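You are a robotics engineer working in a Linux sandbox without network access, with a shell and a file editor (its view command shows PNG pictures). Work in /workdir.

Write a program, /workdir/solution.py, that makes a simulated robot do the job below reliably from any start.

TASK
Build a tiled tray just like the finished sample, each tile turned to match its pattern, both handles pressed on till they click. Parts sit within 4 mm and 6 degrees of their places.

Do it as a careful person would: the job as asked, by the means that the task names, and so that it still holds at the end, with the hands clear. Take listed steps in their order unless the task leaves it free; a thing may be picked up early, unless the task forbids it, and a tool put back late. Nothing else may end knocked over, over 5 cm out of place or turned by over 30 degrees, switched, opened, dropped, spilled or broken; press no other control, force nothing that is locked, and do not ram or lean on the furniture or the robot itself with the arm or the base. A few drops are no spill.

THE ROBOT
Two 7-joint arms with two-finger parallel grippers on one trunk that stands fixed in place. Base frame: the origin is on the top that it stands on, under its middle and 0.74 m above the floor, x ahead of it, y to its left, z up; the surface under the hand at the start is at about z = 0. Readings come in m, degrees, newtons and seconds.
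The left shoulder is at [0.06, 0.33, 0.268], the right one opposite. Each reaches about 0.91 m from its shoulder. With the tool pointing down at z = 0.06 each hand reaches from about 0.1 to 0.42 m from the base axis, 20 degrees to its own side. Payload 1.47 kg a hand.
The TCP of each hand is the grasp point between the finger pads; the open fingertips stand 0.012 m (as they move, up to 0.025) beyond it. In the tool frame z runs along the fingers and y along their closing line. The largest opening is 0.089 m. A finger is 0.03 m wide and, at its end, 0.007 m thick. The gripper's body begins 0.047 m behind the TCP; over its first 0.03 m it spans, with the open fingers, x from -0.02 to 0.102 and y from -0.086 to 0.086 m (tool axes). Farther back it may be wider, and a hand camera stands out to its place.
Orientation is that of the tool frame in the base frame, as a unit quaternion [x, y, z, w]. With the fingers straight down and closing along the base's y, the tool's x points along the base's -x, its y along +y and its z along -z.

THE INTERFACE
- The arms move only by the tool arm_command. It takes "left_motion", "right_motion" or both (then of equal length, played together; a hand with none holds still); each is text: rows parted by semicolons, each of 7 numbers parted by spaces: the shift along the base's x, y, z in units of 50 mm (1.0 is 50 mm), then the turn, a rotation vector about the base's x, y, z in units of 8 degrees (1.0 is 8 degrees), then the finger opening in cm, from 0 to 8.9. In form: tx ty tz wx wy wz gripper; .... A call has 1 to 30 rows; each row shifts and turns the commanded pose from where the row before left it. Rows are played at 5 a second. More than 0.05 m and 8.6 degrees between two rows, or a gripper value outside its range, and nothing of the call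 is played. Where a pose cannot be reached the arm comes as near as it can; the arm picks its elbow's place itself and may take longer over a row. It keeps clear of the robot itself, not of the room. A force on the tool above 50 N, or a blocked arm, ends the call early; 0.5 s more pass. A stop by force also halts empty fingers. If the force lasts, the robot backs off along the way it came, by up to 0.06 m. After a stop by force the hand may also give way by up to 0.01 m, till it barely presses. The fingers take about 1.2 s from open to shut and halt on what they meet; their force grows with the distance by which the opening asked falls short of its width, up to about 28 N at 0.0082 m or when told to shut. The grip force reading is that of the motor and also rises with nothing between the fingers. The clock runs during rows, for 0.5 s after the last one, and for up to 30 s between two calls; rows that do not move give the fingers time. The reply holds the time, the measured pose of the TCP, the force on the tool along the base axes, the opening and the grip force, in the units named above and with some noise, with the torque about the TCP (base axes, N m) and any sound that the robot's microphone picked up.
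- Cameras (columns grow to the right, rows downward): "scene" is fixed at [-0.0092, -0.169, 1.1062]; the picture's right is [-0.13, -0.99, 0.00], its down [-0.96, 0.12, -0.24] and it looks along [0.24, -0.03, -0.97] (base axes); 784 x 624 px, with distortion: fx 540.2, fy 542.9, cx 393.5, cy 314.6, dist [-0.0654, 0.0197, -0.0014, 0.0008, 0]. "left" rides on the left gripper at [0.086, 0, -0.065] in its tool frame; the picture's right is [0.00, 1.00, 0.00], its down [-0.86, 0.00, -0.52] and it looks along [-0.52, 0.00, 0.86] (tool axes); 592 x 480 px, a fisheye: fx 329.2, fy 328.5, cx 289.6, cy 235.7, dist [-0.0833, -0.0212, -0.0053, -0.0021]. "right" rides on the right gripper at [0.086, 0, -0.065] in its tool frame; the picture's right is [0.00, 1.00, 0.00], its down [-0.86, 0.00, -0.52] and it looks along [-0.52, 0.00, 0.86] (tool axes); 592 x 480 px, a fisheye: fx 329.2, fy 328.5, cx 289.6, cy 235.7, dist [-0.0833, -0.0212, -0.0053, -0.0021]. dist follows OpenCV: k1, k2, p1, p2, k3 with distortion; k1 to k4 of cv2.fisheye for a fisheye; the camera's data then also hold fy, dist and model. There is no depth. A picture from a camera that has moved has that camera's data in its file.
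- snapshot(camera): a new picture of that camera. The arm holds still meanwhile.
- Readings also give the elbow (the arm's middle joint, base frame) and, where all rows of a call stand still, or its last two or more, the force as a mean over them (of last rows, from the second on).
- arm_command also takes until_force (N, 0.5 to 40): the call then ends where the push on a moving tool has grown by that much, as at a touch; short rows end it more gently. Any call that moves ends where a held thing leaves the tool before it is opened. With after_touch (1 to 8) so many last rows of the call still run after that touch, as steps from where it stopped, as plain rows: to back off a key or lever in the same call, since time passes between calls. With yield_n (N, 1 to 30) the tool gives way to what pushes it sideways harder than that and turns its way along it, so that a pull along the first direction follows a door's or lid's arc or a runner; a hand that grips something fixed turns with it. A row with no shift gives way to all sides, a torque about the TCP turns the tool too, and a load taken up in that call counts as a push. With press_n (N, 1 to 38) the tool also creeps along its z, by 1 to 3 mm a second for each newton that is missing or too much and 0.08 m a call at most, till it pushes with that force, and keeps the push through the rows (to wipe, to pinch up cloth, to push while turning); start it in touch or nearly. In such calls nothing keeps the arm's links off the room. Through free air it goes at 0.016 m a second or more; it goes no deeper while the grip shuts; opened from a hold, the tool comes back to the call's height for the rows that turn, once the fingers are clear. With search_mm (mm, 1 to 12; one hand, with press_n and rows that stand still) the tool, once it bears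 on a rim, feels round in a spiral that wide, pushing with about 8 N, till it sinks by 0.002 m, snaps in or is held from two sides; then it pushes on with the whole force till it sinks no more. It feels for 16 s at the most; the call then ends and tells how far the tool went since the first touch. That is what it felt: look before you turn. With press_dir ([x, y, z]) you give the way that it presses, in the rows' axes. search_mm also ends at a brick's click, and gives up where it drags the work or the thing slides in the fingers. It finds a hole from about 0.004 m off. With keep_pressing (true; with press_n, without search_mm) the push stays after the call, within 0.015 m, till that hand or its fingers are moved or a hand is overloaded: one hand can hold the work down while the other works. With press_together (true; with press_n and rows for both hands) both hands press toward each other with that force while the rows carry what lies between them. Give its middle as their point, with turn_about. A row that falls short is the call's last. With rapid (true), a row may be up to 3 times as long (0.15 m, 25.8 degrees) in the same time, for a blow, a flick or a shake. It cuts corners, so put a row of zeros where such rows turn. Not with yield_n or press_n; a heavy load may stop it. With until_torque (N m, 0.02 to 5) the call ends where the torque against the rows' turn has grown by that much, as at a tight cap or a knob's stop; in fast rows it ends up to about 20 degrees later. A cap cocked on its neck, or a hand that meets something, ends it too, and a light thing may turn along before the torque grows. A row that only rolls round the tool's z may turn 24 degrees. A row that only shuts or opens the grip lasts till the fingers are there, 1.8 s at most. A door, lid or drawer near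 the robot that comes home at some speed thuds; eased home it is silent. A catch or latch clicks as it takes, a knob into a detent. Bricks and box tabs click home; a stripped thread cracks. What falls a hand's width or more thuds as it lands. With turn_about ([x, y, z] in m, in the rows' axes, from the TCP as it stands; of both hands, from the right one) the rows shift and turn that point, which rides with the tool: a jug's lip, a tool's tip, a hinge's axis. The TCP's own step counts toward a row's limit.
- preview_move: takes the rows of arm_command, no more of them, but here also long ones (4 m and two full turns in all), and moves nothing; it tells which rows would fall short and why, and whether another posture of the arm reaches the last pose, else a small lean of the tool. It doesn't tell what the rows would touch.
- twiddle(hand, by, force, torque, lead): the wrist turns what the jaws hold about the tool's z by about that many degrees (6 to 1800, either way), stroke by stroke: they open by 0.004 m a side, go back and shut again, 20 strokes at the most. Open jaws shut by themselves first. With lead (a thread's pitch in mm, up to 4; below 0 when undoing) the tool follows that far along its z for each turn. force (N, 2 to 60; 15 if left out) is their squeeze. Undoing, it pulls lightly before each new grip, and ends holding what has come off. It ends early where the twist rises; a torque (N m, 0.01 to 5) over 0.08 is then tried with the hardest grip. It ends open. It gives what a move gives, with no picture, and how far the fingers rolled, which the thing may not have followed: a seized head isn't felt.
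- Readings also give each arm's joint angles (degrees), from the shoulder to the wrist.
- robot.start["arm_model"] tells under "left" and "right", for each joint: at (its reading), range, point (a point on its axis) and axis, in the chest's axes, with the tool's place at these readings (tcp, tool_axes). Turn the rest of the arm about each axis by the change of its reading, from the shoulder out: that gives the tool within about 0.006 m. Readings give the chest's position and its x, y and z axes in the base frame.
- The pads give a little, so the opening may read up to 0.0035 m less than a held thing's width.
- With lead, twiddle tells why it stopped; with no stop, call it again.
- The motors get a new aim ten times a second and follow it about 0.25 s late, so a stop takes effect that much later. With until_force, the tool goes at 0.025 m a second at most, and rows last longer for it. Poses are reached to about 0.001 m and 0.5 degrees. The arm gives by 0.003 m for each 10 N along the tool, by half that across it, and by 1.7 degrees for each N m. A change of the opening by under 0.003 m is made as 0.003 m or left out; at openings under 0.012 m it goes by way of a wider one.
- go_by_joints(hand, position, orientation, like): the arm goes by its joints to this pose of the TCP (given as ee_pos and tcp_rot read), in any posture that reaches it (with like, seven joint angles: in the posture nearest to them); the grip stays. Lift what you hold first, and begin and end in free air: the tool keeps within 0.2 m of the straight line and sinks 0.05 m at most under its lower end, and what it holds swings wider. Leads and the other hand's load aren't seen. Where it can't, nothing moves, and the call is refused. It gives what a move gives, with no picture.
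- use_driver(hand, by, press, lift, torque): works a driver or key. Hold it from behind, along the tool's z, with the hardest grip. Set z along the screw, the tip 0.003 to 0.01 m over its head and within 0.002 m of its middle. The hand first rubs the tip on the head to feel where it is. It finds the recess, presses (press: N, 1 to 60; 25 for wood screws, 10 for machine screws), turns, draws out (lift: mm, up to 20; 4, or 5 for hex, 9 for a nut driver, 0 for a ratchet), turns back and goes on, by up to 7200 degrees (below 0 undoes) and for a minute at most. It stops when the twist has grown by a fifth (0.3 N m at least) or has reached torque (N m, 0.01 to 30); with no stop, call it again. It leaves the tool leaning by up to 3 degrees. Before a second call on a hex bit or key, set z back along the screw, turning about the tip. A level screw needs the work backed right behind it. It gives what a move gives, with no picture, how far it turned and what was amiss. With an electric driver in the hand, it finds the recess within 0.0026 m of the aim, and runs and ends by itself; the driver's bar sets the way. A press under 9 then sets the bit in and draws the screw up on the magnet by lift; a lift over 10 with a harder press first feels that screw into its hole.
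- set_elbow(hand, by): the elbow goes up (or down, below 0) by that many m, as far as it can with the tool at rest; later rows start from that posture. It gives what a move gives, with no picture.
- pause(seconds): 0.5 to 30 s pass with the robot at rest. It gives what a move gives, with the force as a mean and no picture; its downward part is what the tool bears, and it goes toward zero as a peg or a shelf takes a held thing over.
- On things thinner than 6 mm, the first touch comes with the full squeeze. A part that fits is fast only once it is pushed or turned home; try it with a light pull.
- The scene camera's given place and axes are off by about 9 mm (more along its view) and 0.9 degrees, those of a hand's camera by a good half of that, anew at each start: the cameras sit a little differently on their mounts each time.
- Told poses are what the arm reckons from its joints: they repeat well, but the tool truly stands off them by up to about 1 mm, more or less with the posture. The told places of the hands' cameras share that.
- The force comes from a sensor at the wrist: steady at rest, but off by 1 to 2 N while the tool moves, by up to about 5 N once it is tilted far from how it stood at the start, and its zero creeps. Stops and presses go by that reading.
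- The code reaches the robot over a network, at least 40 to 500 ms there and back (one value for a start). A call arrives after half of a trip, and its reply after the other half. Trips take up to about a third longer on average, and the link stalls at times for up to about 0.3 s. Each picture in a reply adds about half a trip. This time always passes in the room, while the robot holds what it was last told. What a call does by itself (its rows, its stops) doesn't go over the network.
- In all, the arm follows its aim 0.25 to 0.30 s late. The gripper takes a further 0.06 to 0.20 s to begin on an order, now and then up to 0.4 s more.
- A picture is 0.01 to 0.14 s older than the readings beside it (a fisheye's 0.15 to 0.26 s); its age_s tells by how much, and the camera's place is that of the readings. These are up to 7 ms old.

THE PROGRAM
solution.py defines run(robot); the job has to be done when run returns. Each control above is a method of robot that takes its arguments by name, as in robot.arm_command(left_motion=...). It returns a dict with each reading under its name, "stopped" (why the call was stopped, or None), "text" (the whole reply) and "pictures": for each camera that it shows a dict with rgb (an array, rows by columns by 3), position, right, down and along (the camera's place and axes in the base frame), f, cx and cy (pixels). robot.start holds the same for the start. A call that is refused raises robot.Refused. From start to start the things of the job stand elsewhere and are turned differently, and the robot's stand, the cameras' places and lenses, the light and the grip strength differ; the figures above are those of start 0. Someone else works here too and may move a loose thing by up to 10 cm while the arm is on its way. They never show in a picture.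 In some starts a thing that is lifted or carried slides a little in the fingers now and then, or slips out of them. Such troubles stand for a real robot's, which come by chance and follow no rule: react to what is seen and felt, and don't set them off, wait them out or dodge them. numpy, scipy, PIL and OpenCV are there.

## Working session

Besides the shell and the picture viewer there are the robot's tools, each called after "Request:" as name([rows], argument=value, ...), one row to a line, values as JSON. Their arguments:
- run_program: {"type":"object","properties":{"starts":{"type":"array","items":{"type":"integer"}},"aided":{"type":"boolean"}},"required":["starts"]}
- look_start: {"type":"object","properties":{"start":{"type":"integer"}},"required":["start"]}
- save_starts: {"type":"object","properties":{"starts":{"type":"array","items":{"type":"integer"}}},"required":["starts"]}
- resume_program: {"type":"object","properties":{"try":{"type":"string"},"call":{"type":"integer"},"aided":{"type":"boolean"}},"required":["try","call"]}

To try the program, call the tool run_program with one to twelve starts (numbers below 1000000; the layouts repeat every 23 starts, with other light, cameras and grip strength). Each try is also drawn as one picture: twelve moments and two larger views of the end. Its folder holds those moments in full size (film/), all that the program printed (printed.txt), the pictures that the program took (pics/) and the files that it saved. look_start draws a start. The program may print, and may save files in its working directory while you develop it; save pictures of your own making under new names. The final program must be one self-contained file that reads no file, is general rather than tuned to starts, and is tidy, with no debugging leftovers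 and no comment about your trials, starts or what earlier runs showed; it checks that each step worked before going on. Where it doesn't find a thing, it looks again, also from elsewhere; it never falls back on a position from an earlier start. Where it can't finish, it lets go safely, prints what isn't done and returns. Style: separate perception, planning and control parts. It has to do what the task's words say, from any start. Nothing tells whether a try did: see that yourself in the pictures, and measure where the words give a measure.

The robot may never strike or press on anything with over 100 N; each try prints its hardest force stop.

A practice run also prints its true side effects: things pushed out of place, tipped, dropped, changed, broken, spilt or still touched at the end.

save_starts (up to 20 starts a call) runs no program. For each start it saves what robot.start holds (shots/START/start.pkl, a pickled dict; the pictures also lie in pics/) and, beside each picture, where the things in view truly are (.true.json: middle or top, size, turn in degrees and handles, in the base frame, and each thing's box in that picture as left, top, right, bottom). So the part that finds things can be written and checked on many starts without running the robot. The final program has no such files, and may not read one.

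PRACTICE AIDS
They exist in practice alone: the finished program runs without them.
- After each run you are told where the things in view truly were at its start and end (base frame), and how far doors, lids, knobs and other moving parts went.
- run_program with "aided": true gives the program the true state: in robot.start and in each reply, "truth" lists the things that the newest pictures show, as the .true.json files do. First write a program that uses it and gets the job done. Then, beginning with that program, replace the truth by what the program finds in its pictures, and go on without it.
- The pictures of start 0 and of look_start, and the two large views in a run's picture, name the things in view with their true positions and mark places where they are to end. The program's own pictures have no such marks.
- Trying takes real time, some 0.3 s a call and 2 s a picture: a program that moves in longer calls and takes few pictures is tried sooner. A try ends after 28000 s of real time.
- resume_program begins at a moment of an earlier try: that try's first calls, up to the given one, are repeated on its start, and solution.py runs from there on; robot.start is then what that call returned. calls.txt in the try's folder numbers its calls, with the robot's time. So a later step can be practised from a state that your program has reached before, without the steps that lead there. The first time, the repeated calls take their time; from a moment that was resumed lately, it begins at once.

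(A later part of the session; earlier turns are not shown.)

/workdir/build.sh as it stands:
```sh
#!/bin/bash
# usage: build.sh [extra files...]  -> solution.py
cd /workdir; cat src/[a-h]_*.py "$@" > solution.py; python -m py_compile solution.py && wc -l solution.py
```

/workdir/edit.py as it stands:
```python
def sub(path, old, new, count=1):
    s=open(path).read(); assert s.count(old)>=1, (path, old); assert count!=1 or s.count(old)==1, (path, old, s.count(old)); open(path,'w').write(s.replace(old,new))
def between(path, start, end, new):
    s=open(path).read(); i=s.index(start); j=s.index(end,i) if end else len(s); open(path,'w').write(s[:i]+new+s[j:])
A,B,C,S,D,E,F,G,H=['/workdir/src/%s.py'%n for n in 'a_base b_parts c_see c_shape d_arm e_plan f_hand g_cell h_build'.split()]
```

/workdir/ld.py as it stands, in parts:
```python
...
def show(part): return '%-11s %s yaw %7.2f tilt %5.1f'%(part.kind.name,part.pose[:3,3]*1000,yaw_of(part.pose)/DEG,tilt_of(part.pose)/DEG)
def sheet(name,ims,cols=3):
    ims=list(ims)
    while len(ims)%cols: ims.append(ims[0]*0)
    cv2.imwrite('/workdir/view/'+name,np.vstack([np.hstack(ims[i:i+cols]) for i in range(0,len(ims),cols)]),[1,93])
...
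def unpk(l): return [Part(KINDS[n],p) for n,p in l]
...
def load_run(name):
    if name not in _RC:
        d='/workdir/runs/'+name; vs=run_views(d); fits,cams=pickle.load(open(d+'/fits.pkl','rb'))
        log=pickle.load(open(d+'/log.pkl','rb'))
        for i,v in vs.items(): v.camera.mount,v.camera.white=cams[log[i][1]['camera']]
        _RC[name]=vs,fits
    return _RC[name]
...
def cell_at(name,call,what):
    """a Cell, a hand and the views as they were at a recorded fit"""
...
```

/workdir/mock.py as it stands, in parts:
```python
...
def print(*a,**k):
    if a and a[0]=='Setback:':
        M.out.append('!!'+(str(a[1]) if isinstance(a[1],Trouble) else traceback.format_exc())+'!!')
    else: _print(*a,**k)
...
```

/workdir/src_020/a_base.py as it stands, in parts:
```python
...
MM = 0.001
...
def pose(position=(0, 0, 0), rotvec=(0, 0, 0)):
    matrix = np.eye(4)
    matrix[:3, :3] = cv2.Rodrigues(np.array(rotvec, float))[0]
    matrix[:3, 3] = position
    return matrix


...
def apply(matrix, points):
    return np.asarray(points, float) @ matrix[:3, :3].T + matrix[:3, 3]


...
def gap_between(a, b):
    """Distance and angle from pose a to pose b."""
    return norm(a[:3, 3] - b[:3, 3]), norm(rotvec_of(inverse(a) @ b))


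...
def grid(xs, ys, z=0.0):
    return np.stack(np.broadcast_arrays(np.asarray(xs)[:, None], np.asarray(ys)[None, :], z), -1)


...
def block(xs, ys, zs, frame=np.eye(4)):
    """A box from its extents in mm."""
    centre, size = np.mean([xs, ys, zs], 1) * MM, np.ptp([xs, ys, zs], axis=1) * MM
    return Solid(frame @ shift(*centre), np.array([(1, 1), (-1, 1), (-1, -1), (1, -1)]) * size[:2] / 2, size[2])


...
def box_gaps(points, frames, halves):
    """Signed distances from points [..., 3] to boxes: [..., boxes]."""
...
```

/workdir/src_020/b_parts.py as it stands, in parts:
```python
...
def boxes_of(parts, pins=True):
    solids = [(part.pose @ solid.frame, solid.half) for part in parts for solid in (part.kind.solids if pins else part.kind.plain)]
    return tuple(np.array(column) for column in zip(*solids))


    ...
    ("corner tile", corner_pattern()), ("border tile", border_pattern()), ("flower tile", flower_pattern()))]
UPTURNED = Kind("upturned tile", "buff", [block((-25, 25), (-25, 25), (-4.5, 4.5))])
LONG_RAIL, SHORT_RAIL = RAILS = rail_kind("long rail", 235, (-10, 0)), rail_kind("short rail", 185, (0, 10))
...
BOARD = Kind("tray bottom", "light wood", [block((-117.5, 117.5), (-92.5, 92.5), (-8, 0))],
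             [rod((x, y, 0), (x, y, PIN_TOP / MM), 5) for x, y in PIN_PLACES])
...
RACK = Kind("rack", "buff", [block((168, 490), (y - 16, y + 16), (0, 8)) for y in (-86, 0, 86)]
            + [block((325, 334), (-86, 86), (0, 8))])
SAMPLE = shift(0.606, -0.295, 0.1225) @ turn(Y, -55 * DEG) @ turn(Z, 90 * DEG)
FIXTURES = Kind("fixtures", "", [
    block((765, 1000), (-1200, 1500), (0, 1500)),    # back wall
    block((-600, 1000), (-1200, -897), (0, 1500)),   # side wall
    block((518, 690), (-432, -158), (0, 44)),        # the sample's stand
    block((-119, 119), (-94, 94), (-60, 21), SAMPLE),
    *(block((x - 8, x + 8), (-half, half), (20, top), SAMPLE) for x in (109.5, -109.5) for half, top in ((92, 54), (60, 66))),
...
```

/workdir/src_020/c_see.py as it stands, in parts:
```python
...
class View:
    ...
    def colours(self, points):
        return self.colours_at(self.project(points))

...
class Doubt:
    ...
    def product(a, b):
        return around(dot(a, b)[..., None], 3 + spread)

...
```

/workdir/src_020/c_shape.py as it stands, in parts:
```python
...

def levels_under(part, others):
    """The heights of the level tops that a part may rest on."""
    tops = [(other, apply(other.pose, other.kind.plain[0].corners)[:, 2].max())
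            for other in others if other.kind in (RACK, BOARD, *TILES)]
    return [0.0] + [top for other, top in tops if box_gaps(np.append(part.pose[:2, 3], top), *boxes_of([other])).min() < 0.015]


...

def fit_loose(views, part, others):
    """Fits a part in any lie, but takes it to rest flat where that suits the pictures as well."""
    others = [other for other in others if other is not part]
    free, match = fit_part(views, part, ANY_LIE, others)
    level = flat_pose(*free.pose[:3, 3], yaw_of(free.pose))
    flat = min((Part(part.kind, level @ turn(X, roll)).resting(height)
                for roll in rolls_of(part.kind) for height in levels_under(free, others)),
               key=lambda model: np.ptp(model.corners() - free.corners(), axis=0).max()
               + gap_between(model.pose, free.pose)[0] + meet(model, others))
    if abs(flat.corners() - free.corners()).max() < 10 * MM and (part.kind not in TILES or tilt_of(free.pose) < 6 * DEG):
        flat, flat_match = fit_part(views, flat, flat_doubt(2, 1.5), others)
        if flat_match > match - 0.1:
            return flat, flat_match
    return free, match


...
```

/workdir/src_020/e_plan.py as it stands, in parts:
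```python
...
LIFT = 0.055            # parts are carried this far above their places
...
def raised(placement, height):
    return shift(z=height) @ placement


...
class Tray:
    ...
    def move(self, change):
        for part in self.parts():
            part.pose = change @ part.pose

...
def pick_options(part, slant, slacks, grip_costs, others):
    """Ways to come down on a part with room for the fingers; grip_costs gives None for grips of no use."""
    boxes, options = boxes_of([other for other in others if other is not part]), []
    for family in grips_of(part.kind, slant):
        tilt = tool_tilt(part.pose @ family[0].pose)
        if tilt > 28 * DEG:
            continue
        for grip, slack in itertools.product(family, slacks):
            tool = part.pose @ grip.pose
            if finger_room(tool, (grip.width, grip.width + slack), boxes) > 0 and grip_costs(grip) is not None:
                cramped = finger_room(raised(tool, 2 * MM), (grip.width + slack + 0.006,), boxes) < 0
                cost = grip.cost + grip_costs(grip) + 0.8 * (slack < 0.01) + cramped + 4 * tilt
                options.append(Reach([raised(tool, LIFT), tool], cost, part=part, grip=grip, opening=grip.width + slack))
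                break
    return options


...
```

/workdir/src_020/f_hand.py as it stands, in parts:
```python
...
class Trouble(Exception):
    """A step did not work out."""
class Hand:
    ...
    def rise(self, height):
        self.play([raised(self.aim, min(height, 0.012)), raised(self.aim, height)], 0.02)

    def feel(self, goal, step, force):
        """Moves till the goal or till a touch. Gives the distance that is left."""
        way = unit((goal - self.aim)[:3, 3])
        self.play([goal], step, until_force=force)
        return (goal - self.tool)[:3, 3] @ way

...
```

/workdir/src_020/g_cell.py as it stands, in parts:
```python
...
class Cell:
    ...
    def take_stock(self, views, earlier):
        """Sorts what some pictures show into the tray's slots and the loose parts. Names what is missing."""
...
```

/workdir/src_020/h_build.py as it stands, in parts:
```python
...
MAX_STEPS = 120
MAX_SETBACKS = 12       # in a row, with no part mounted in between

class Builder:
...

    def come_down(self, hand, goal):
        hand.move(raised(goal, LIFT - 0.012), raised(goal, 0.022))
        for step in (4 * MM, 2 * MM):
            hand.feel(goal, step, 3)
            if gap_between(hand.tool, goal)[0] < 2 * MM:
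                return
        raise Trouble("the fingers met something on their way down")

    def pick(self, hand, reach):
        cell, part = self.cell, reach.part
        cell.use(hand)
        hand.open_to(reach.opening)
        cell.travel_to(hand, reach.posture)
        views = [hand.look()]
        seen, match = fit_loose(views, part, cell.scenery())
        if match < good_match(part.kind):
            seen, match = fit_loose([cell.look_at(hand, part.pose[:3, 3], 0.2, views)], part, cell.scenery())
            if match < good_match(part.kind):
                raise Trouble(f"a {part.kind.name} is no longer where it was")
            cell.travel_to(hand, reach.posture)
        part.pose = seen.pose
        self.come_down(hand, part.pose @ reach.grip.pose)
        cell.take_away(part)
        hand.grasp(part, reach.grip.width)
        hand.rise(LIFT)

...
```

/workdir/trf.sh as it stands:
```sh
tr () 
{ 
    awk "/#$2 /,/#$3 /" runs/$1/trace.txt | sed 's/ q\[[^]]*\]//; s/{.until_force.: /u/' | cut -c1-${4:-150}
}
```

```bash
cd /workdir; cat t64.py; sed -n 1,80p ld.py; cat t46.py
```

```text
exec(open('/workdir/ld.py').read())
# all surveys of a run with the present code
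for name in sys.argv[1:]:
    vs,fits=load_run(name); prev=[]
    calls=[c for n,c,f in fits if n=='take_stock']
    for call in calls[:int(os.environ.get("N",99))]:
        c,h,views=cell_at(name,call,'take_stock'); t=time.time()
        before=sum(1 for s in c.tray.slots if s.part) if c.tray else 0
        miss=c.take_stock(views,[])
        odd=[show(p) for p in c.loose if tilt_of(p.pose)>1*DEG and p.kind in TILES or (p.kind in TILES and min(abs(p.pose[2,3]-z) for z in (.009,.017))>.0015) or in_the_way([c.tray.bottom.pose],p,.002)]
        print(name[9:],call,'slots',before,'->',sum(1 for s in c.tray.slots if s.part),'miss',miss,'%.0fs'%(time.time()-t),odd,[round(tilt_of(p.pose)/DEG) for p in c.loose if p.kind not in TILES],flush=True)
    _RC.clear()
import glob,os
os.environ.setdefault('OMP_NUM_THREADS','1'); os.environ.setdefault('OPENBLAS_NUM_THREADS','1')
for f in sorted(glob.glob('/workdir/src/[a-h]_*.py')): exec(compile(open(f).read(),f,'exec'))
import pickle,time,json,sys
np.set_printoptions(precision=2,suppress=True,linewidth=180)
def load_pic(path):
    p=json.load(open(path[:-4]+'.json')); p['rgb']=cv2.imread(path)[...,::-1].copy(); return p
def pic_view(path,cam,opening=.0888):
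    p=load_pic(path); axes=Rotation.from_matrix(np.array([p['right'],p['down'],p['along']]).T).as_matrix()
    pos=np.array(p['position'])-axes@NOMINAL_MOUNT[:3,:3].T@NOMINAL_MOUNT[:3,3]
    return View(p,cam,pos,opening)
def truth(s):
    th={}
    for c in ('scene','left','right'):
        for t in json.load(open(f'/workdir/shots/{s%23}/pics/000_{c}.true.json'))['things']: th[(t['name'],tuple(t['centre']))]=t
    return list(th.values())
def overlay(view,parts,scale=2,col=(0,255,0)):
    im=cv2.resize(np.ascontiguousarray(view.picture['rgb'][...,::-1]),None,fx=scale,fy=scale,interpolation=cv2.INTER_CUBIC)
    for part in parts:
        eye=apply(inverse(part.pose),view.eye)
        for so in part.kind.solids:
            for a,b in so.outline(eye)[0]:
                n=int(norm(a-b)/.003)+2; P=view.project(apply(part.pose,np.linspace(a,b,n)))
                for u,v in (P+.5)*scale-.5:
                    if 0<=u<im.shape[1]-1 and 0<=v<im.shape[0]-1: im[int(round(v)),int(round(u))]=col
    return im
import re
def run5_views(s,cam):
    fs=sorted(glob.glob(f'/workdir/runs/005_start{s}/pics/*_right.png'))[1:]
    lines=open(f'/workdir/runs/005_start{s}/printed.txt').read().split('\n')
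    ps=[np.array(re.search(r'p\[(.*?)\]',lines[i-1]).group(1).split(),float)/1000 for i,l in enumerate(lines) if 'snap' in l and ' r p[' in lines[i-1]]
    assert len(ps)==len(fs)==16
    return [View(load_pic(f),cam,p,w) for f,p,w in zip(fs,ps,[.0888]*12+[.062,.03,.016,0])]
def survey_data(s):
    cams=pickle.load(open('/workdir/cams.pkl','rb')); cam=Camera(); cam.mount,cam.white,ry=cams[s]
    vs=run5_views(s,cam); return vs[6:12],ry,vs[12:]
def run4_views():
    cam=survey_data(0)[0][0].camera; last=None; vs=[]
    for e in pickle.load(open('/workdir/runs/004_start0/log.pkl','rb')):
        for r in e:
            if not isinstance(r,dict): continue
            if 'right_ee_pos' in r: last=r
            p=r if 'rgb' in r else (r.get('pictures') or {}).get('right')
            if p and last: vs.append(View(p,cam,last['right_ee_pos'],last['right_gripper_width']))
    return vs
def show(part): return '%-11s %s yaw %7.2f tilt %5.1f'%(part.kind.name,part.pose[:3,3]*1000,yaw_of(part.pose)/DEG,tilt_of(part.pose)/DEG)
def sheet(name,ims,cols=3):
    ims=list(ims)
    while len(ims)%cols: ims.append(ims[0]*0)
    cv2.imwrite('/workdir/view/'+name,np.vstack([np.hstack(ims[i:i+cols]) for i in range(0,len(ims),cols)]),[1,93])
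import re
def run_views(d):
    """call number -> view, with the calibrated camera"""
    log=pickle.load(open(d+'/log.pkl','rb')); cams={'left':Camera(),'right':Camera()}; vs={}; last=None
    tr=open(d+'/trace.txt').read(); files=[f for f in sorted(glob.glob(d+'/pics/*.png'),key=lambda f:int(os.path.basename(f).split('_')[0])) if '/000_' not in f]
    for m in re.finditer(r'snap \d+\n\s+calibrate <calibrate True \[(.*?)\] \[(.*?)\]',tr):
        n=int(re.findall(r'#(\d+) snap',tr[:m.start()+8])[-1]); side=log[n][1]['camera']
        cams[side].mount=NOMINAL_MOUNT@pose(*(np.array(g.split(),float)/1000 for g in m.groups()))
    for i,(name,kw,r) in enumerate(log):
        if isinstance(r,str): continue
        if 'right_ee_pos' in r: last=r
        if name=='snapshot':
            c=kw['camera']; vs[i]=View(load_pic(files.pop(0)),cams[c],last[c+'_ee_pos'],last[c+'_gripper_width'])
    for c in cams.values():
        mine=[v for v in vs.values() if v.camera is c][:7]
        if mine: c.white=bench_colour(mine)
    return vs
KINDS={k.name:k for k in (UPTURNED,*TILES,*RAILS,HANDLE,BOARD,RACK,FIXTURES,PEDESTALS)}
def unpk(l): return [Part(KINDS[n],p) for n,p in l]
_RC={}
def load_run(name):
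    if name not in _RC:
        d='/workdir/runs/'+name; vs=run_views(d); fits,cams=pickle.load(open(d+'/fits.pkl','rb'))
        log=pickle.load(open(d+'/log.pkl','rb'))
        for i,v in vs.items(): v.camera.mount,v.camera.white=cams[log[i][1]['camera']]
        _RC[name]=vs,fits
    return _RC[name]
class _R: pass
def cell_at(name,call,what):
    """a Cell, a hand and the views as they were at a recorded fit"""
exec(open('/workdir/ld.py').read())
ims=[]
for a in sys.argv[1:]:
    run,calls=a.split(':'); vs,_=load_run(run)
    for c in calls.split(','):
        im=np.ascontiguousarray(vs[int(c)].picture['rgb'][...,::-1]); cv2.putText(im,run[4:]+':'+c,(5,15),0,.5,(0,255,255),1); ims.append(im)
    _RC.clear()
sheet('a.jpg',ims,3 if len(ims)>4 else 2)
```

```bash
cd /workdir; python t46.py 020_start51:855,904,934,1191
```

```text
(no output)
```

View /workdir/view/a.jpg

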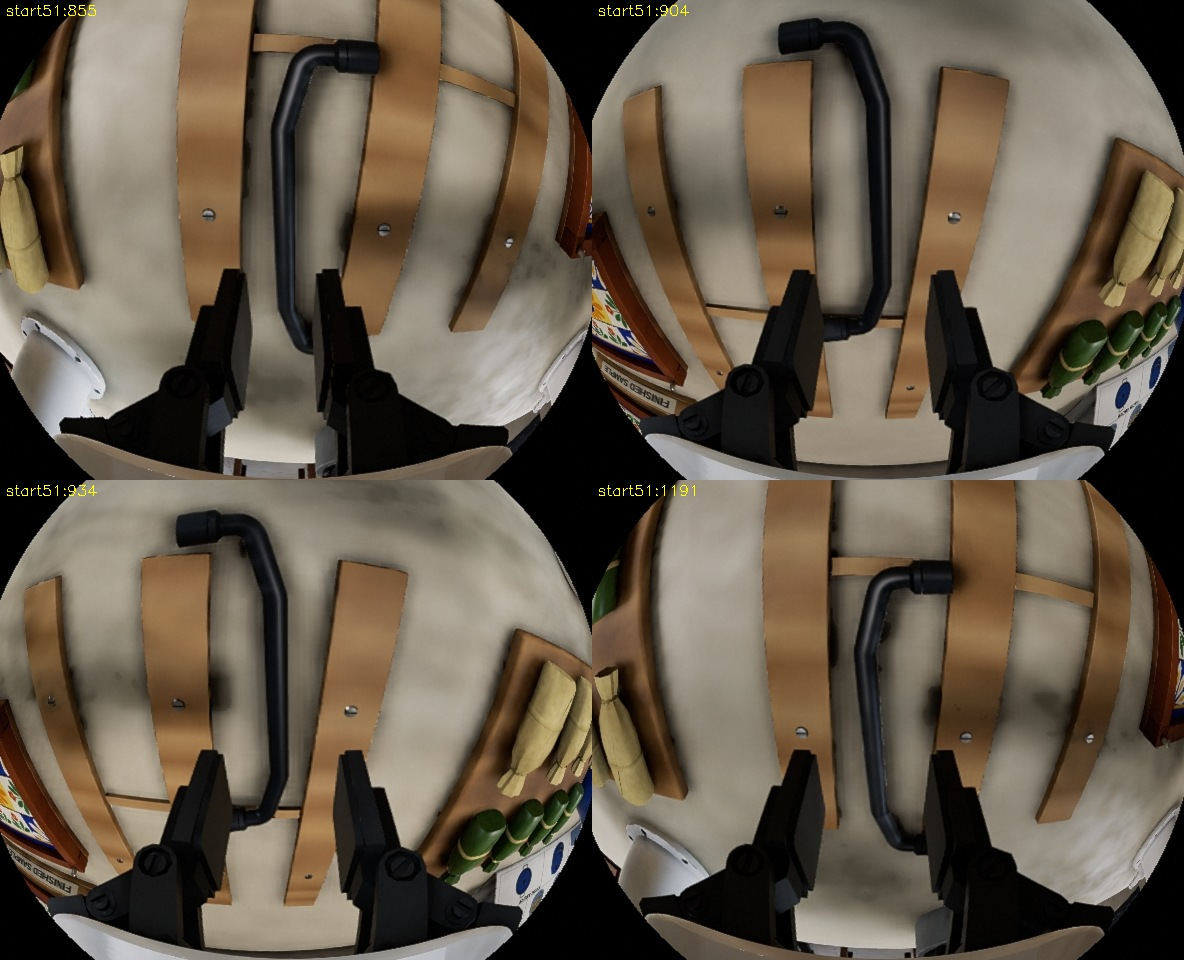

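```bash
cd /workdir; cat > t89.py <<'EOF'
exec(open('/workdir/ld.py').read())
vs,fits=load_run('020_start51')
rack=[p for p in unpk(fits[-1][2]['scenery']) if p.kind is RACK][0]; ry=rack.pose[1,3]; print(ry)
ims=[]
for c in (855,904,1191,934):
  row=[]
  for z in (0,.002,.004,.008):
    pts=grid(np.arange(.29,.37,.0004),ry+np.arange(-.08,.0,.0004),z)
    im=np.uint8(np.clip(vs[c].colours(pts)*vs[c].camera.white*255,0,255))[...,::-1].copy()
    for x in (.325,.334): im[int((x-.29)/.0004),::4]=(0,255,0)
    for y in (-.07,-.016): im[::4,int((y+.08)/.0004)]=(0,255,0)
    cv2.putText(im,'%d z%.0f'%(c,z*1000),(5,15),0,.5,(255,0,0),1); ims.append(im)
sheet('a.jpg',ims,4)
EOF
python t89.py
```

```text
0.04804556290777068
```

View /workdir/view/a.jpg

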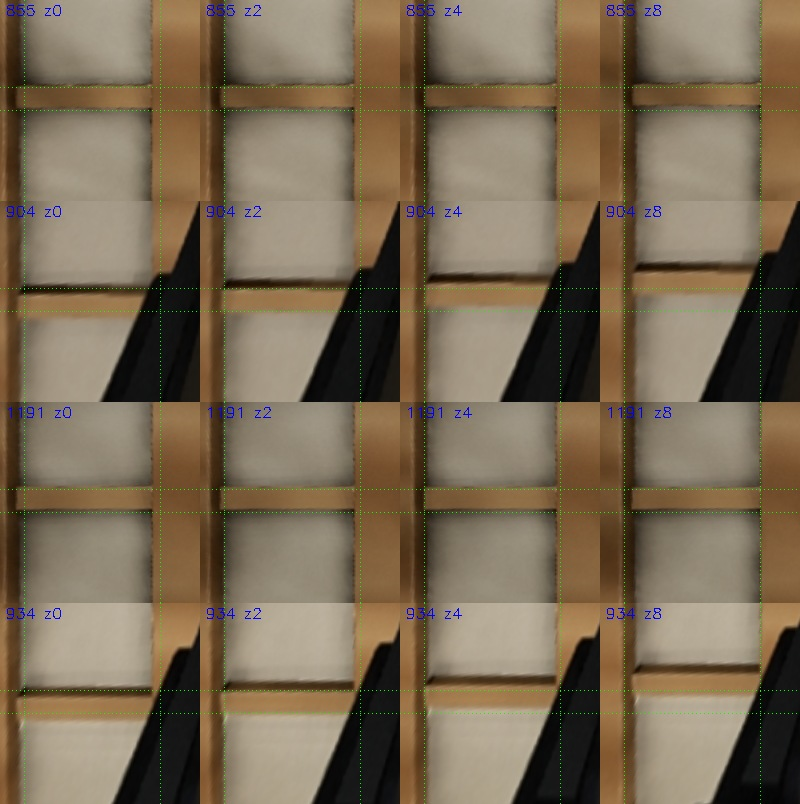

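```bash
cd /workdir; cat > e8.py <<'EOF'
exec(open('edit.py').read())
sub(B,"[block((325, 334), (-86, 86), (0, 8))]","[block((325, 334), (-86, 86), (0, 2))]")
between(S,"def levels_under(","def fit_loose(",'''def core_of(part):
    """Points that fill a part, but for its skin."""
    return np.vstack([apply(part.pose @ solid.frame, list(itertools.product(
        *(np.linspace(3 * MM - half, half - 3 * MM, int(half / 0.007) + 2) for half in solid.half)))) for solid in part.kind.plain])


def levels_under(part, others):
    """The heights of the level tops that a part may rest on without tipping."""
    spots, levels = core_of(part) * (1, 1, 0), [0.0]
    for other in (other for other in others if other.kind in (RACK, BOARD, *TILES)):
        top = apply(other.pose, other.kind.plain[0].corners)[:, 2].max()
        borne = np.float32(spots[box_gaps(spots + top * Z, *boxes_of([other])).min(-1) < 3 * MM, :2] / MM)
        if len(borne) and cv2.pointPolygonTest(cv2.convexHull(borne), tuple(part.pose[:2, 3] / MM), True) > -20:
            levels.append(top)
    return levels


def meet(part, others):
    """Whether a part would take up room that others have. It may reach a little into the fixtures' rough bounds."""
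    rough = [other for other in others if other.kind is FIXTURES]
    exact = [other for other in others if other not in rough]
    return any(box_gaps(core_of(part), *boxes_of(group, pins=False)).min() < -depth for group, depth in ((exact, 0), (rough, 0.012)) if group)


''')
sub(H,'''    def come_down(self, hand, goal):
        hand.move(raised(goal, LIFT - 0.012), raised(goal, 0.022))
        for step in (4 * MM, 2 * MM):
            hand.feel(goal, step, 3)
            if gap_between(hand.tool, goal)[0] < 2 * MM:
                return
        raise Trouble("the fingers met something on their way down")
''','''    def come_down(self, hand, goal, spare=0.0):
        """Lowers the empty fingers to a goal or, if they meet something, to no more than a spare distance above it."""
        hand.move(raised(goal, LIFT - 0.012), raised(goal, 0.022))
        for step in (4 * MM, 2 * MM):
            hand.feel(goal, step, 3)
            if gap_between(hand.tool, goal)[0] < 2 * MM:
                return
        if gap_between(hand.tool, goal)[0] > spare + MM:
            raise Trouble("the fingers met something on their way down")
        hand.rise(MM)
''')
sub(H,"self.come_down(hand, part.pose @ reach.grip.pose)","self.come_down(hand, part.pose @ reach.grip.pose, reach.spare)")
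sub(E,"part=part, grip=grip, opening=grip.width + slack))","part=part, grip=grip, opening=grip.width + slack,\n                                     spare=gap_between(grip.pose, family[-1].pose)[0]))")
sub(H,"MAX_SETBACKS = 12 ","MAX_SETBACKS = 18 ")
EOF
python e8.py; ./build.sh dev.py; cat > t90.py <<'EOF'
exec(open('/workdir/ld.py').read())
for name in sys.argv[1:]:
    vs,fits=load_run(name)
    calls=[c for n,c,f in fits if n=='take_stock' and c>int(os.environ.get('FROM',0))]
    for call in calls:
        c,h,views=cell_at(name,call,'take_stock'); t=time.time()
        miss=c.take_stock(views,[])
        print(name[9:],call,'miss',miss,'%.0fs'%(time.time()-t),[show(p) for p in c.loose],flush=True)
EOF
FROM=810 timeout 560 python t90.py 020_start51
```

```text
2507 solution.py
51 832 miss [] 16s ['handle      [236.41  98.27   5.93] yaw -174.89 tilt  95.0']
51 852 miss [] 12s ['handle      [236.73  97.9    5.86] yaw -174.67 tilt  95.0']
51 881 miss [] 14s ['handle      [236.5   98.02   6.04] yaw -174.45 tilt  95.0']
51 901 miss [] 11s ['handle      [236.71  98.04   6.1 ] yaw -174.40 tilt  95.0']
51 930 miss [] 11s ['handle      [236.74  98.14   6.14] yaw -174.79 tilt  95.0']
51 960 miss [] 13s ['handle      [236.49  97.84   6.08] yaw -174.71 tilt  95.0']
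51 980 miss [] 11s ['handle      [236.45  97.56   5.9 ] yaw -174.64 tilt  95.0']
51 1009 miss [] 12s ['handle      [236.75  97.67   6.07] yaw -174.60 tilt  95.0']
51 1029 miss [] 10s ['handle      [236.45  97.95   6.03] yaw -174.91 tilt  95.0']
51 1058 miss [] 12s ['handle      [236.46  97.62   5.99] yaw -174.76 tilt  95.0']
51 1078 miss [] 10s ['handle      [236.6   97.91   6.2 ] yaw -174.79 tilt  95.0']
51 1098 miss [] 15s ['handle      [236.81  98.26   6.21] yaw -174.74 tilt  95.0']
51 1118 miss [] 11s ['handle      [236.78  97.26   6.06] yaw -175.06 tilt  95.0']
51 1147 miss [] 14s ['handle      [236.22  98.02   5.8 ] yaw -174.60 tilt  95.0']
51 1167 miss [] 12s ['handle      [236.5   97.51   6.12] yaw -175.16 tilt  95.0']
51 1187 miss [] 15s ['handle      [236.54  98.08   6.11] yaw -174.82 tilt  95.0']
51 1230 miss [] 15s ['handle      [ 304.05 -499.29    6.23] yaw    9.14 tilt  95.0']
51 1291 miss [] 11s ['handle      [ 395.22 -502.08   40.16] yaw  153.55 tilt   0.0']
```

```bash
cd /workdir; . trf.sh; tr 020_start56 118 186 170 | grep -v -e 'snap' -e 'er tile \[' -e 'rail \[' -e 'rack \[' -e 'tray bottom' -e 'loose handle' | awk '!/go_ r .*w88.[0-9]/'; echo; tr 020_start51 448 560 170 | grep -v -e 'snap' -e 'rail \[' -e 'rack \[' -e 'tray bottom' -e 'loose handle' -e '^          [bcf]' | awk '!/go_ r .*w88.[0-9]/' | head -70
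```

```text
   #118 t236 go_ r p[ 360.2 -120.1  140. ] F[0.0, -0.2, 1.9] w50.1/26 offlike 3  
   #119 t237 arm l p[162.9 611.9 299.9] F[-0.1, -0.1, 0.0] w69.9/0   
   #120 t243 go_ l p[360.7   0.3 360. ] F[-0.3, 0.0, -0.3] w69.9/0 offlike 1  
   #121 t244 go_ l p[360.3  -0.2 140. ] F[-0.2, 0.0, 0.0] w69.9/0 offlike 2  
   #122 t248 arm l p[359.7 -79.6 139.9] F[-0.6, 0.3, 0.3] w69.9/0 u6}  
       feel <pass_on [-0.45  0.1  -0.1 ] [-0.12  0.14 -0.14]
   #123 t250 arm l p[359.6 -79.5 140. ] F[-0.7, 0.7, 0.1] w50.1/25   
   #124 t251 arm r p[ 360.  -120.3  140. ] F[0.2, -0.2, 2.4] w69.9/0   
   #125 t254 arm r p[ 360.8 -200.6  140.3] F[0.1, -0.3, 2.3] w69.9/0   
   #126 t258 go_ r p[ 162.7 -612.5  300.4] F[0.2, 0.2, 0.0] w69.9/0 offlike 0  
SET_DOWN 
   #127 t262 go_ l p[575.3 -66.8 200.3] F[-0.4, 0.0, -0.4] w50.1/25 offlike 0  
   #128 t263 go_ l p[575.1 -66.6  79.6] F[-0.3, -0.2, -0.3] w50.1/25 offlike 1  
   #129 t264 arm l p[575.3 -66.8  49.8] F[0.1, -0.2, -0.3] w50.1/26   
   #130 t267 arm l p[575.3 -66.6  24.7] F[-0.4, 0.3, 1.8] w50.1/25 u5}  
       feel <set_down [0.21 0.01 0.78] [ 0.17 -0.08 -0.01]
   #131 t268 arm l p[575.1 -66.5  23.8] F[-0.2, -0.2, 0.3] w58.0/0   
   #132 t270 arm l p[575.1 -66.4  79.2] F[-0.1, -0.2, -0.3] w58.0/0   
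>>> Setback: TEST: a tile was laid face down
RECOVER 
   #133 t271 arm l p[575.3 -66.9  79.7] F[-0.2, 0.1, -0.1] w62.0/0   
   #134 t272 arm l p[574.9 -66.7  94.7] F[-0.1, 0.1, -0.1] w62.0/0   
   #135 t275 go_ l p[386.8 262.3 415.7] F[0.2, -0.2, -0.2] w62.0/0 offlike 0  
   #136 t279 go_ l p[162.3 612.1 299.7] F[0.1, -0.2, 0.1] w62.0/0 offlike 1  
   #137 t280 arm r p[ 162.9 -612.3  300. ] F[0.1, 0.2, 0.0] w88.8/0   
       fit_outlines <fit_tray m0.90 moved [ 0.25 -0.43 -0.34] -0.05
       take_stock <g missing ['corner tile']
          loose upturned tile [573.99 -66.53   4.48] y115.94 t0.0
PICK right upturned tile [573.99 -66.53   4.48] y115.94 t0.0 cost 1.4 tilt 0 roll 0 along 0 open 62
   #158 t337 arm r p[ 228.2 -626.4  256.2] F[0.1, 0.1, 0.1] w62.0/0   
   #159 t340 go_ r p[ 511.9 -289.6  303.7] F[-0.1, 0.1, -0.1] w62.0/0 offlike 3  
   #160 t342 go_ r p[573.7 -66.2  79.9] F[0.0, 0.1, 0.2] w62.0/0 offlike 0  
       fit_loose <pick m0.99 upturned tile [575.39 -66.03   4.42] y117.16 t0.0 moved [ 1.4   0.5  -0.06]
   #162 t343 arm r p[575.3 -67.1  46.6] F[-0.3, 0.2, 0.3] w62.0/0   
   #163 t345 arm r p[575.4 -65.9  24.9] F[0.0, 0.2, 0.0] w62.0/0 u3}  
       feel <come_down [0.01 0.13 0.16] [-0.1   0.06 -0.25]
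   #164 t347 arm r p[575.9 -65.3  25.2] F[0.4, 0.5, 0.7] w50.1/26   
   #165 t349 arm r p[576.  -64.9  79.9] F[0.0, -0.1, -0.4] w50.1/26   
       fit_part <measure_held m1.00 moved [-0.12  0.16  1.08] [-0.09  0.55  0.06]
       fit_part <measure_held m1.00 moved [0.69 0.12 0.15] [-0.04  1.32  0.02]
PASS_ON 
   #167 t351 go_ r p[575.4 -64.9 200. ] F[0.4, -0.1, -0.6] w50.1/25 offlike 0  
   #168 t354 go_ r p[ 360.7 -120.8  140.2] F[0.1, -0.4, 1.7] w50.1/25 offlike 1  
   #169 t355 arm l p[162.7 612.2 299.8] F[-0.2, -0.1, 0.1] w69.9/0   
   #170 t360 go_ l p[359.2   0.2 360. ] F[-0.3, -0.1, -0.6] w69.9/0 offlike 1  
   #171 t362 go_ l p[360.6   0.5 140.3] F[-0.2, 0.0, -0.3] w69.9/0 offlike 2  
   #172 t366 arm l p[360.3 -80.1 140.3] F[-0.5, 0.1, -0.3] w69.9/0 u6}  
       feel <pass_on [ 0.01 -0.57  0.29] [ 0.12  0.14 -0.19]
   #173 t368 arm l p[360.8 -79.7 140.2] F[0.9, 0.1, -0.3] w50.1/26   
   #174 t369 arm r p[ 360.2 -120.6  139.8] F[0.2, -0.3, 2.2] w69.9/0   
   #175 t371 arm r p[ 358.6 -200.8  139.5] F[0.2, -0.2, 2.2] w69.9/0   
   #176 t373 go_ r p[ 162.6 -612.2  299.9] F[0.4, 0.4, -0.2] w69.9/0 offlike 1  
SET_DOWN 
   #177 go_by_joints REFUSED it found no way there; nothing moved [37. 49.  6. 62. -5. 69. 66.]
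   #178 t376 go_ l p[360.3 -80.  260.3] F[-0.4, 0.0, -0.9] w50.1/24 offlike 0  
   #179 go_by_joints REFUSED it found no way there; nothing moved [37. 52.  6. 65. -5. 64. 66.]
   #180 t380 go_ l p[462.4 -11.9 159.6] F[-0.4, 0.0, -0.5] w50.1/25 offlike 1  
   #181 t382 go_ l p[ 575.4 -112.    78.6] F[-0.6, -0.2, -0.4] w50.1/25 offlike 0  
   #182 t383 arm l p[ 574.6 -111.4   49.2] F[0.0, -0.4, 0.1] w50.1/25   
   #183 t386 arm l p[ 575.2 -111.7   25.5] F[-1.6, 0.6, 3.4] w50.1/26 u5}  
       feel <set_down [-0.06 -0.15  2.25] [ 0.11  0.14 -0.02]
   #184 t387 arm l p[ 575.2 -112.    23. ] F[-0.3, -0.1, 0.2] w58.0/0   
   #185 t389 arm l p[ 575.5 -111.7   79.6] F[0.4, -0.3, -0.5] w58.0/0   
>>> Setback: could not see: corner tile
RECOVER 
   #186 t390 arm l p[ 575.6 -111.7   79.2] F[-0.3, 0.1, -0.1] w62.0/0   

   #448 t932 arm r p[370.8 136.4  34.1] F[0.3, 0.1, 0.2] w62.0/0 u3}  
       feel <come_down [ 0.44  0.53 -0.1 ] [-0.14 -0.13 -0.07]
   #449 t933 arm r p[371.1 136.3  34.4] F[0.4, 0.0, 0.1] w50.0/25   
   #450 t935 arm r p[370.7 136.3  89.6] F[0.0, -0.2, -0.7] w50.0/25   
MOUNT 
   #451 t937 go_ r p[388.4  30.9  99.7] F[1.2, -1.6, 0.1] w40.0/0 offlike 77 stopped (right hand): the held thing left the tool; the commanded pose is now the measured on
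>>> Setback: a border tile is not in the right hand
RECOVER 
   #452 t939 arm r p[386.5  34.4  99.1] F[-0.2, -0.1, -0.3] w44.0/0   
   #453 t940 arm r p[386.9  34.3 114.1] F[-0.1, -0.3, -0.4] w44.0/0   
   #454 t942 arm r p[386.8  34.3 113.7] F[0.0, -0.3, 0.0] w88.8/0   
       fit_outlines <fit_tray m0.98 moved [ 0.13 -0.21  0.62] -0.04
       take_stock <g missing ['flower tile']
          loose border tile [200.36  48.54  17.6 ] y86.03 t0.0
          loose border tile [389.91  51.72  27.52] y29.68 t0.4
          loose flower tile [285.45 -38.66  17.53] y-0.34 t0.1
       fit_outlines <fit_tray m0.98 moved [-0.31 -0.24  0.54] 0.04
       take_stock <g missing ['flower tile']
          loose border tile [199.12  48.51  15.85] y86.04 t0.0
          loose border tile [389.72  51.21  18.66] y29.54 t0.0
          loose flower tile [284.99 -38.58  16.9 ] y-0.24 t0.1
       fit_outlines <fit_tray m0.99 moved [ 0.34 -0.37  0.41] -0.08
       take_stock <g missing ['flower tile']
          loose border tile [390.33  51.45  26.42] y29.76 t1.1
          loose border tile [200.44  48.68  17.56] y85.93 t0.0
          loose flower tile [285.46 -38.92  17.26] y-0.38 t0.1
SHIFT_ASIDE 
PICK right border tile [390.33  51.45  26.42] y29.76 t1.1 cost 1.5 tilt 1 roll 0 along 0 open 62
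   #516 t1124 arm r p[ 206.4 -495.9  154.8] F[0.6, -0.1, -0.3] w62.0/0   
   #517 t1128 go_ r p[ 427.7 -173.8  129.5] F[0.0, 0.0, 0.0] w62.0/0 offlike 1  
   #518 t1130 go_ r p[389.   51.9  97. ] F[0.2, 0.3, -0.3] w62.0/0 offlike 1  
       fit_loose <pick m0.98 border tile [390.53  52.28  27.82] y29.49 t0.3 moved [0.19 0.84 1.4 ]
   #520 t1132 arm r p[390.6  51.5  65.6] F[0.2, 0.1, -0.2] w62.0/0   
   #521 t1134 arm r p[390.7  52.5  43.3] F[0.2, -0.3, 0.1] w62.0/0 u3}  
       feel <come_down [ 0.14  0.29 -0.34] [-0.23  0.14  0.06]
   #522 t1135 arm r p[390.7  52.5  43.6] F[0.2, -0.1, 0.9] w50.0/26   
   #523 t1137 arm r p[390.6  52.3  98.9] F[0.1, 0.2, -0.4] w50.0/25   
       fit_part <measure_held m0.93 moved [ 0.23 -0.05  0.51] [-0.04 -0.36  0.07]
       fit_part <measure_held m0.93 moved [ 0.68 -0.02  0.06] [-0.06 -0.03  0.04]
SET_DOWN 
   #525 t1140 go_ r p[575.2  -8.2  79. ] F[0.3, 0.2, -0.3] w50.0/25 offlike 0  
   #526 t1142 arm r p[574.4  -7.9  49.3] F[0.4, 0.2, -0.5] w50.0/25   
   #527 t1144 arm r p[575.6  -7.3  26.8] F[-0.1, -0.2, 1.2] w50.0/25 u5} stopped in row 9 (right hand): TOUCH 
       feel <set_down [0.66 0.07 3.27] [0.05 0.08 0.2 ]
   #528 t1146 arm r p[575.2  -7.5  26.6] F[0.2, 0.2, -0.3] w58.0/0   
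   #529 t1147 arm r p[574.   -8.7  79.9] F[0.3, 0.3, -0.3] w58.0/0   
>>> Setback: could not see: flower tile
RECOVER 
   #530 t1149 arm r p[574.1  -8.5  79.8] F[-0.1, 0.1, 0.0] w62.0/0   
   #531 t1150 arm r p[574.3  -7.5  94.6] F[0.5, 0.0, 0.2] w62.0/0   
   #532 t1152 arm r p[574.3  -7.6  94.2] F[0.2, -0.1, -0.2] w88.8/0   
       fit_outlines <fit_tray m0.98 moved [-0.02  0.64  0.37] 0.07
       take_stock <g missing []
          loose border tile [199.96  48.49  16.39] y85.94 t0.0
          loose border tile [575.79  -8.44   9.73] y77.29 t0.0
          loose flower tile [369.5   41.66  18.46] y3.48 t0.0
          loose flower tile [285.42 -38.75  17.22] y-0.26 t0.0
       gap_for <advance 53.4
WIDEN_GAP 
   #554 t1214 arm r p[ 212.  -482.2  254.2] F[0.9, -0.2, -0.3] w0.0/23   
   #555 t1216 go_ r p[ 346.4 -192.7   90.3] F[0.3, 0.0, 0.2] w0.0/23 offlike 1  
       fit_outlines <fit_tray m0.99 moved [-0.07  0.47  0.95] -0.08
   #557 t1219 arm r p[ 339.2 -115.9   58.6] F[0.0, 0.0, 0.4] w0.0/23   
   #558 t1221 arm r p[ 339.7 -116.1   35.7] F[0.6, 0.3, 0.2] w0.0/23 u3}  
       feel <come_down [ 0.14 -0.35 -0.22] [-0.01  0.   -0.08]
   #559 t1223 arm r p[ 360.  -114.5   36. ] F[-1.6, -0.6, 0.5] w0.0/22 u5}  
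       feel <push [-0.66 -0.72  0.07] [-0.09  0.08 -0.08]
   #560 t1227 arm r p[ 319.1 -118.3   35.9] F[2.3, -0.7, -0.4] w0.0/22 u5}  
```

```bash
cd /workdir; sed -i 's/Kind("upturned tile"/Kind("face-down tile"/' src/b_parts.py; timeout 300 python mock.py 10 4; ./build.sh dev.py; rm -rf src_021; cp -r src src_021; cp solution.py sol_021.py
```

```text
10 ry -0.15 cal7 l SLIDE[-8. -5.] l c b b c c b b c b f f b/14 > > > s > > > s h h <> <> P P | calls 409 high 0.29 25s
 4 ry 0.31 cal7 l SLIDE[-1.  0.] l C cal7 B B C C B B/14 C B/14 F F B/14 > > > s > > > s h h/20 <> <> P P | calls 412 high 0.29 30s
2507 solution.py
```

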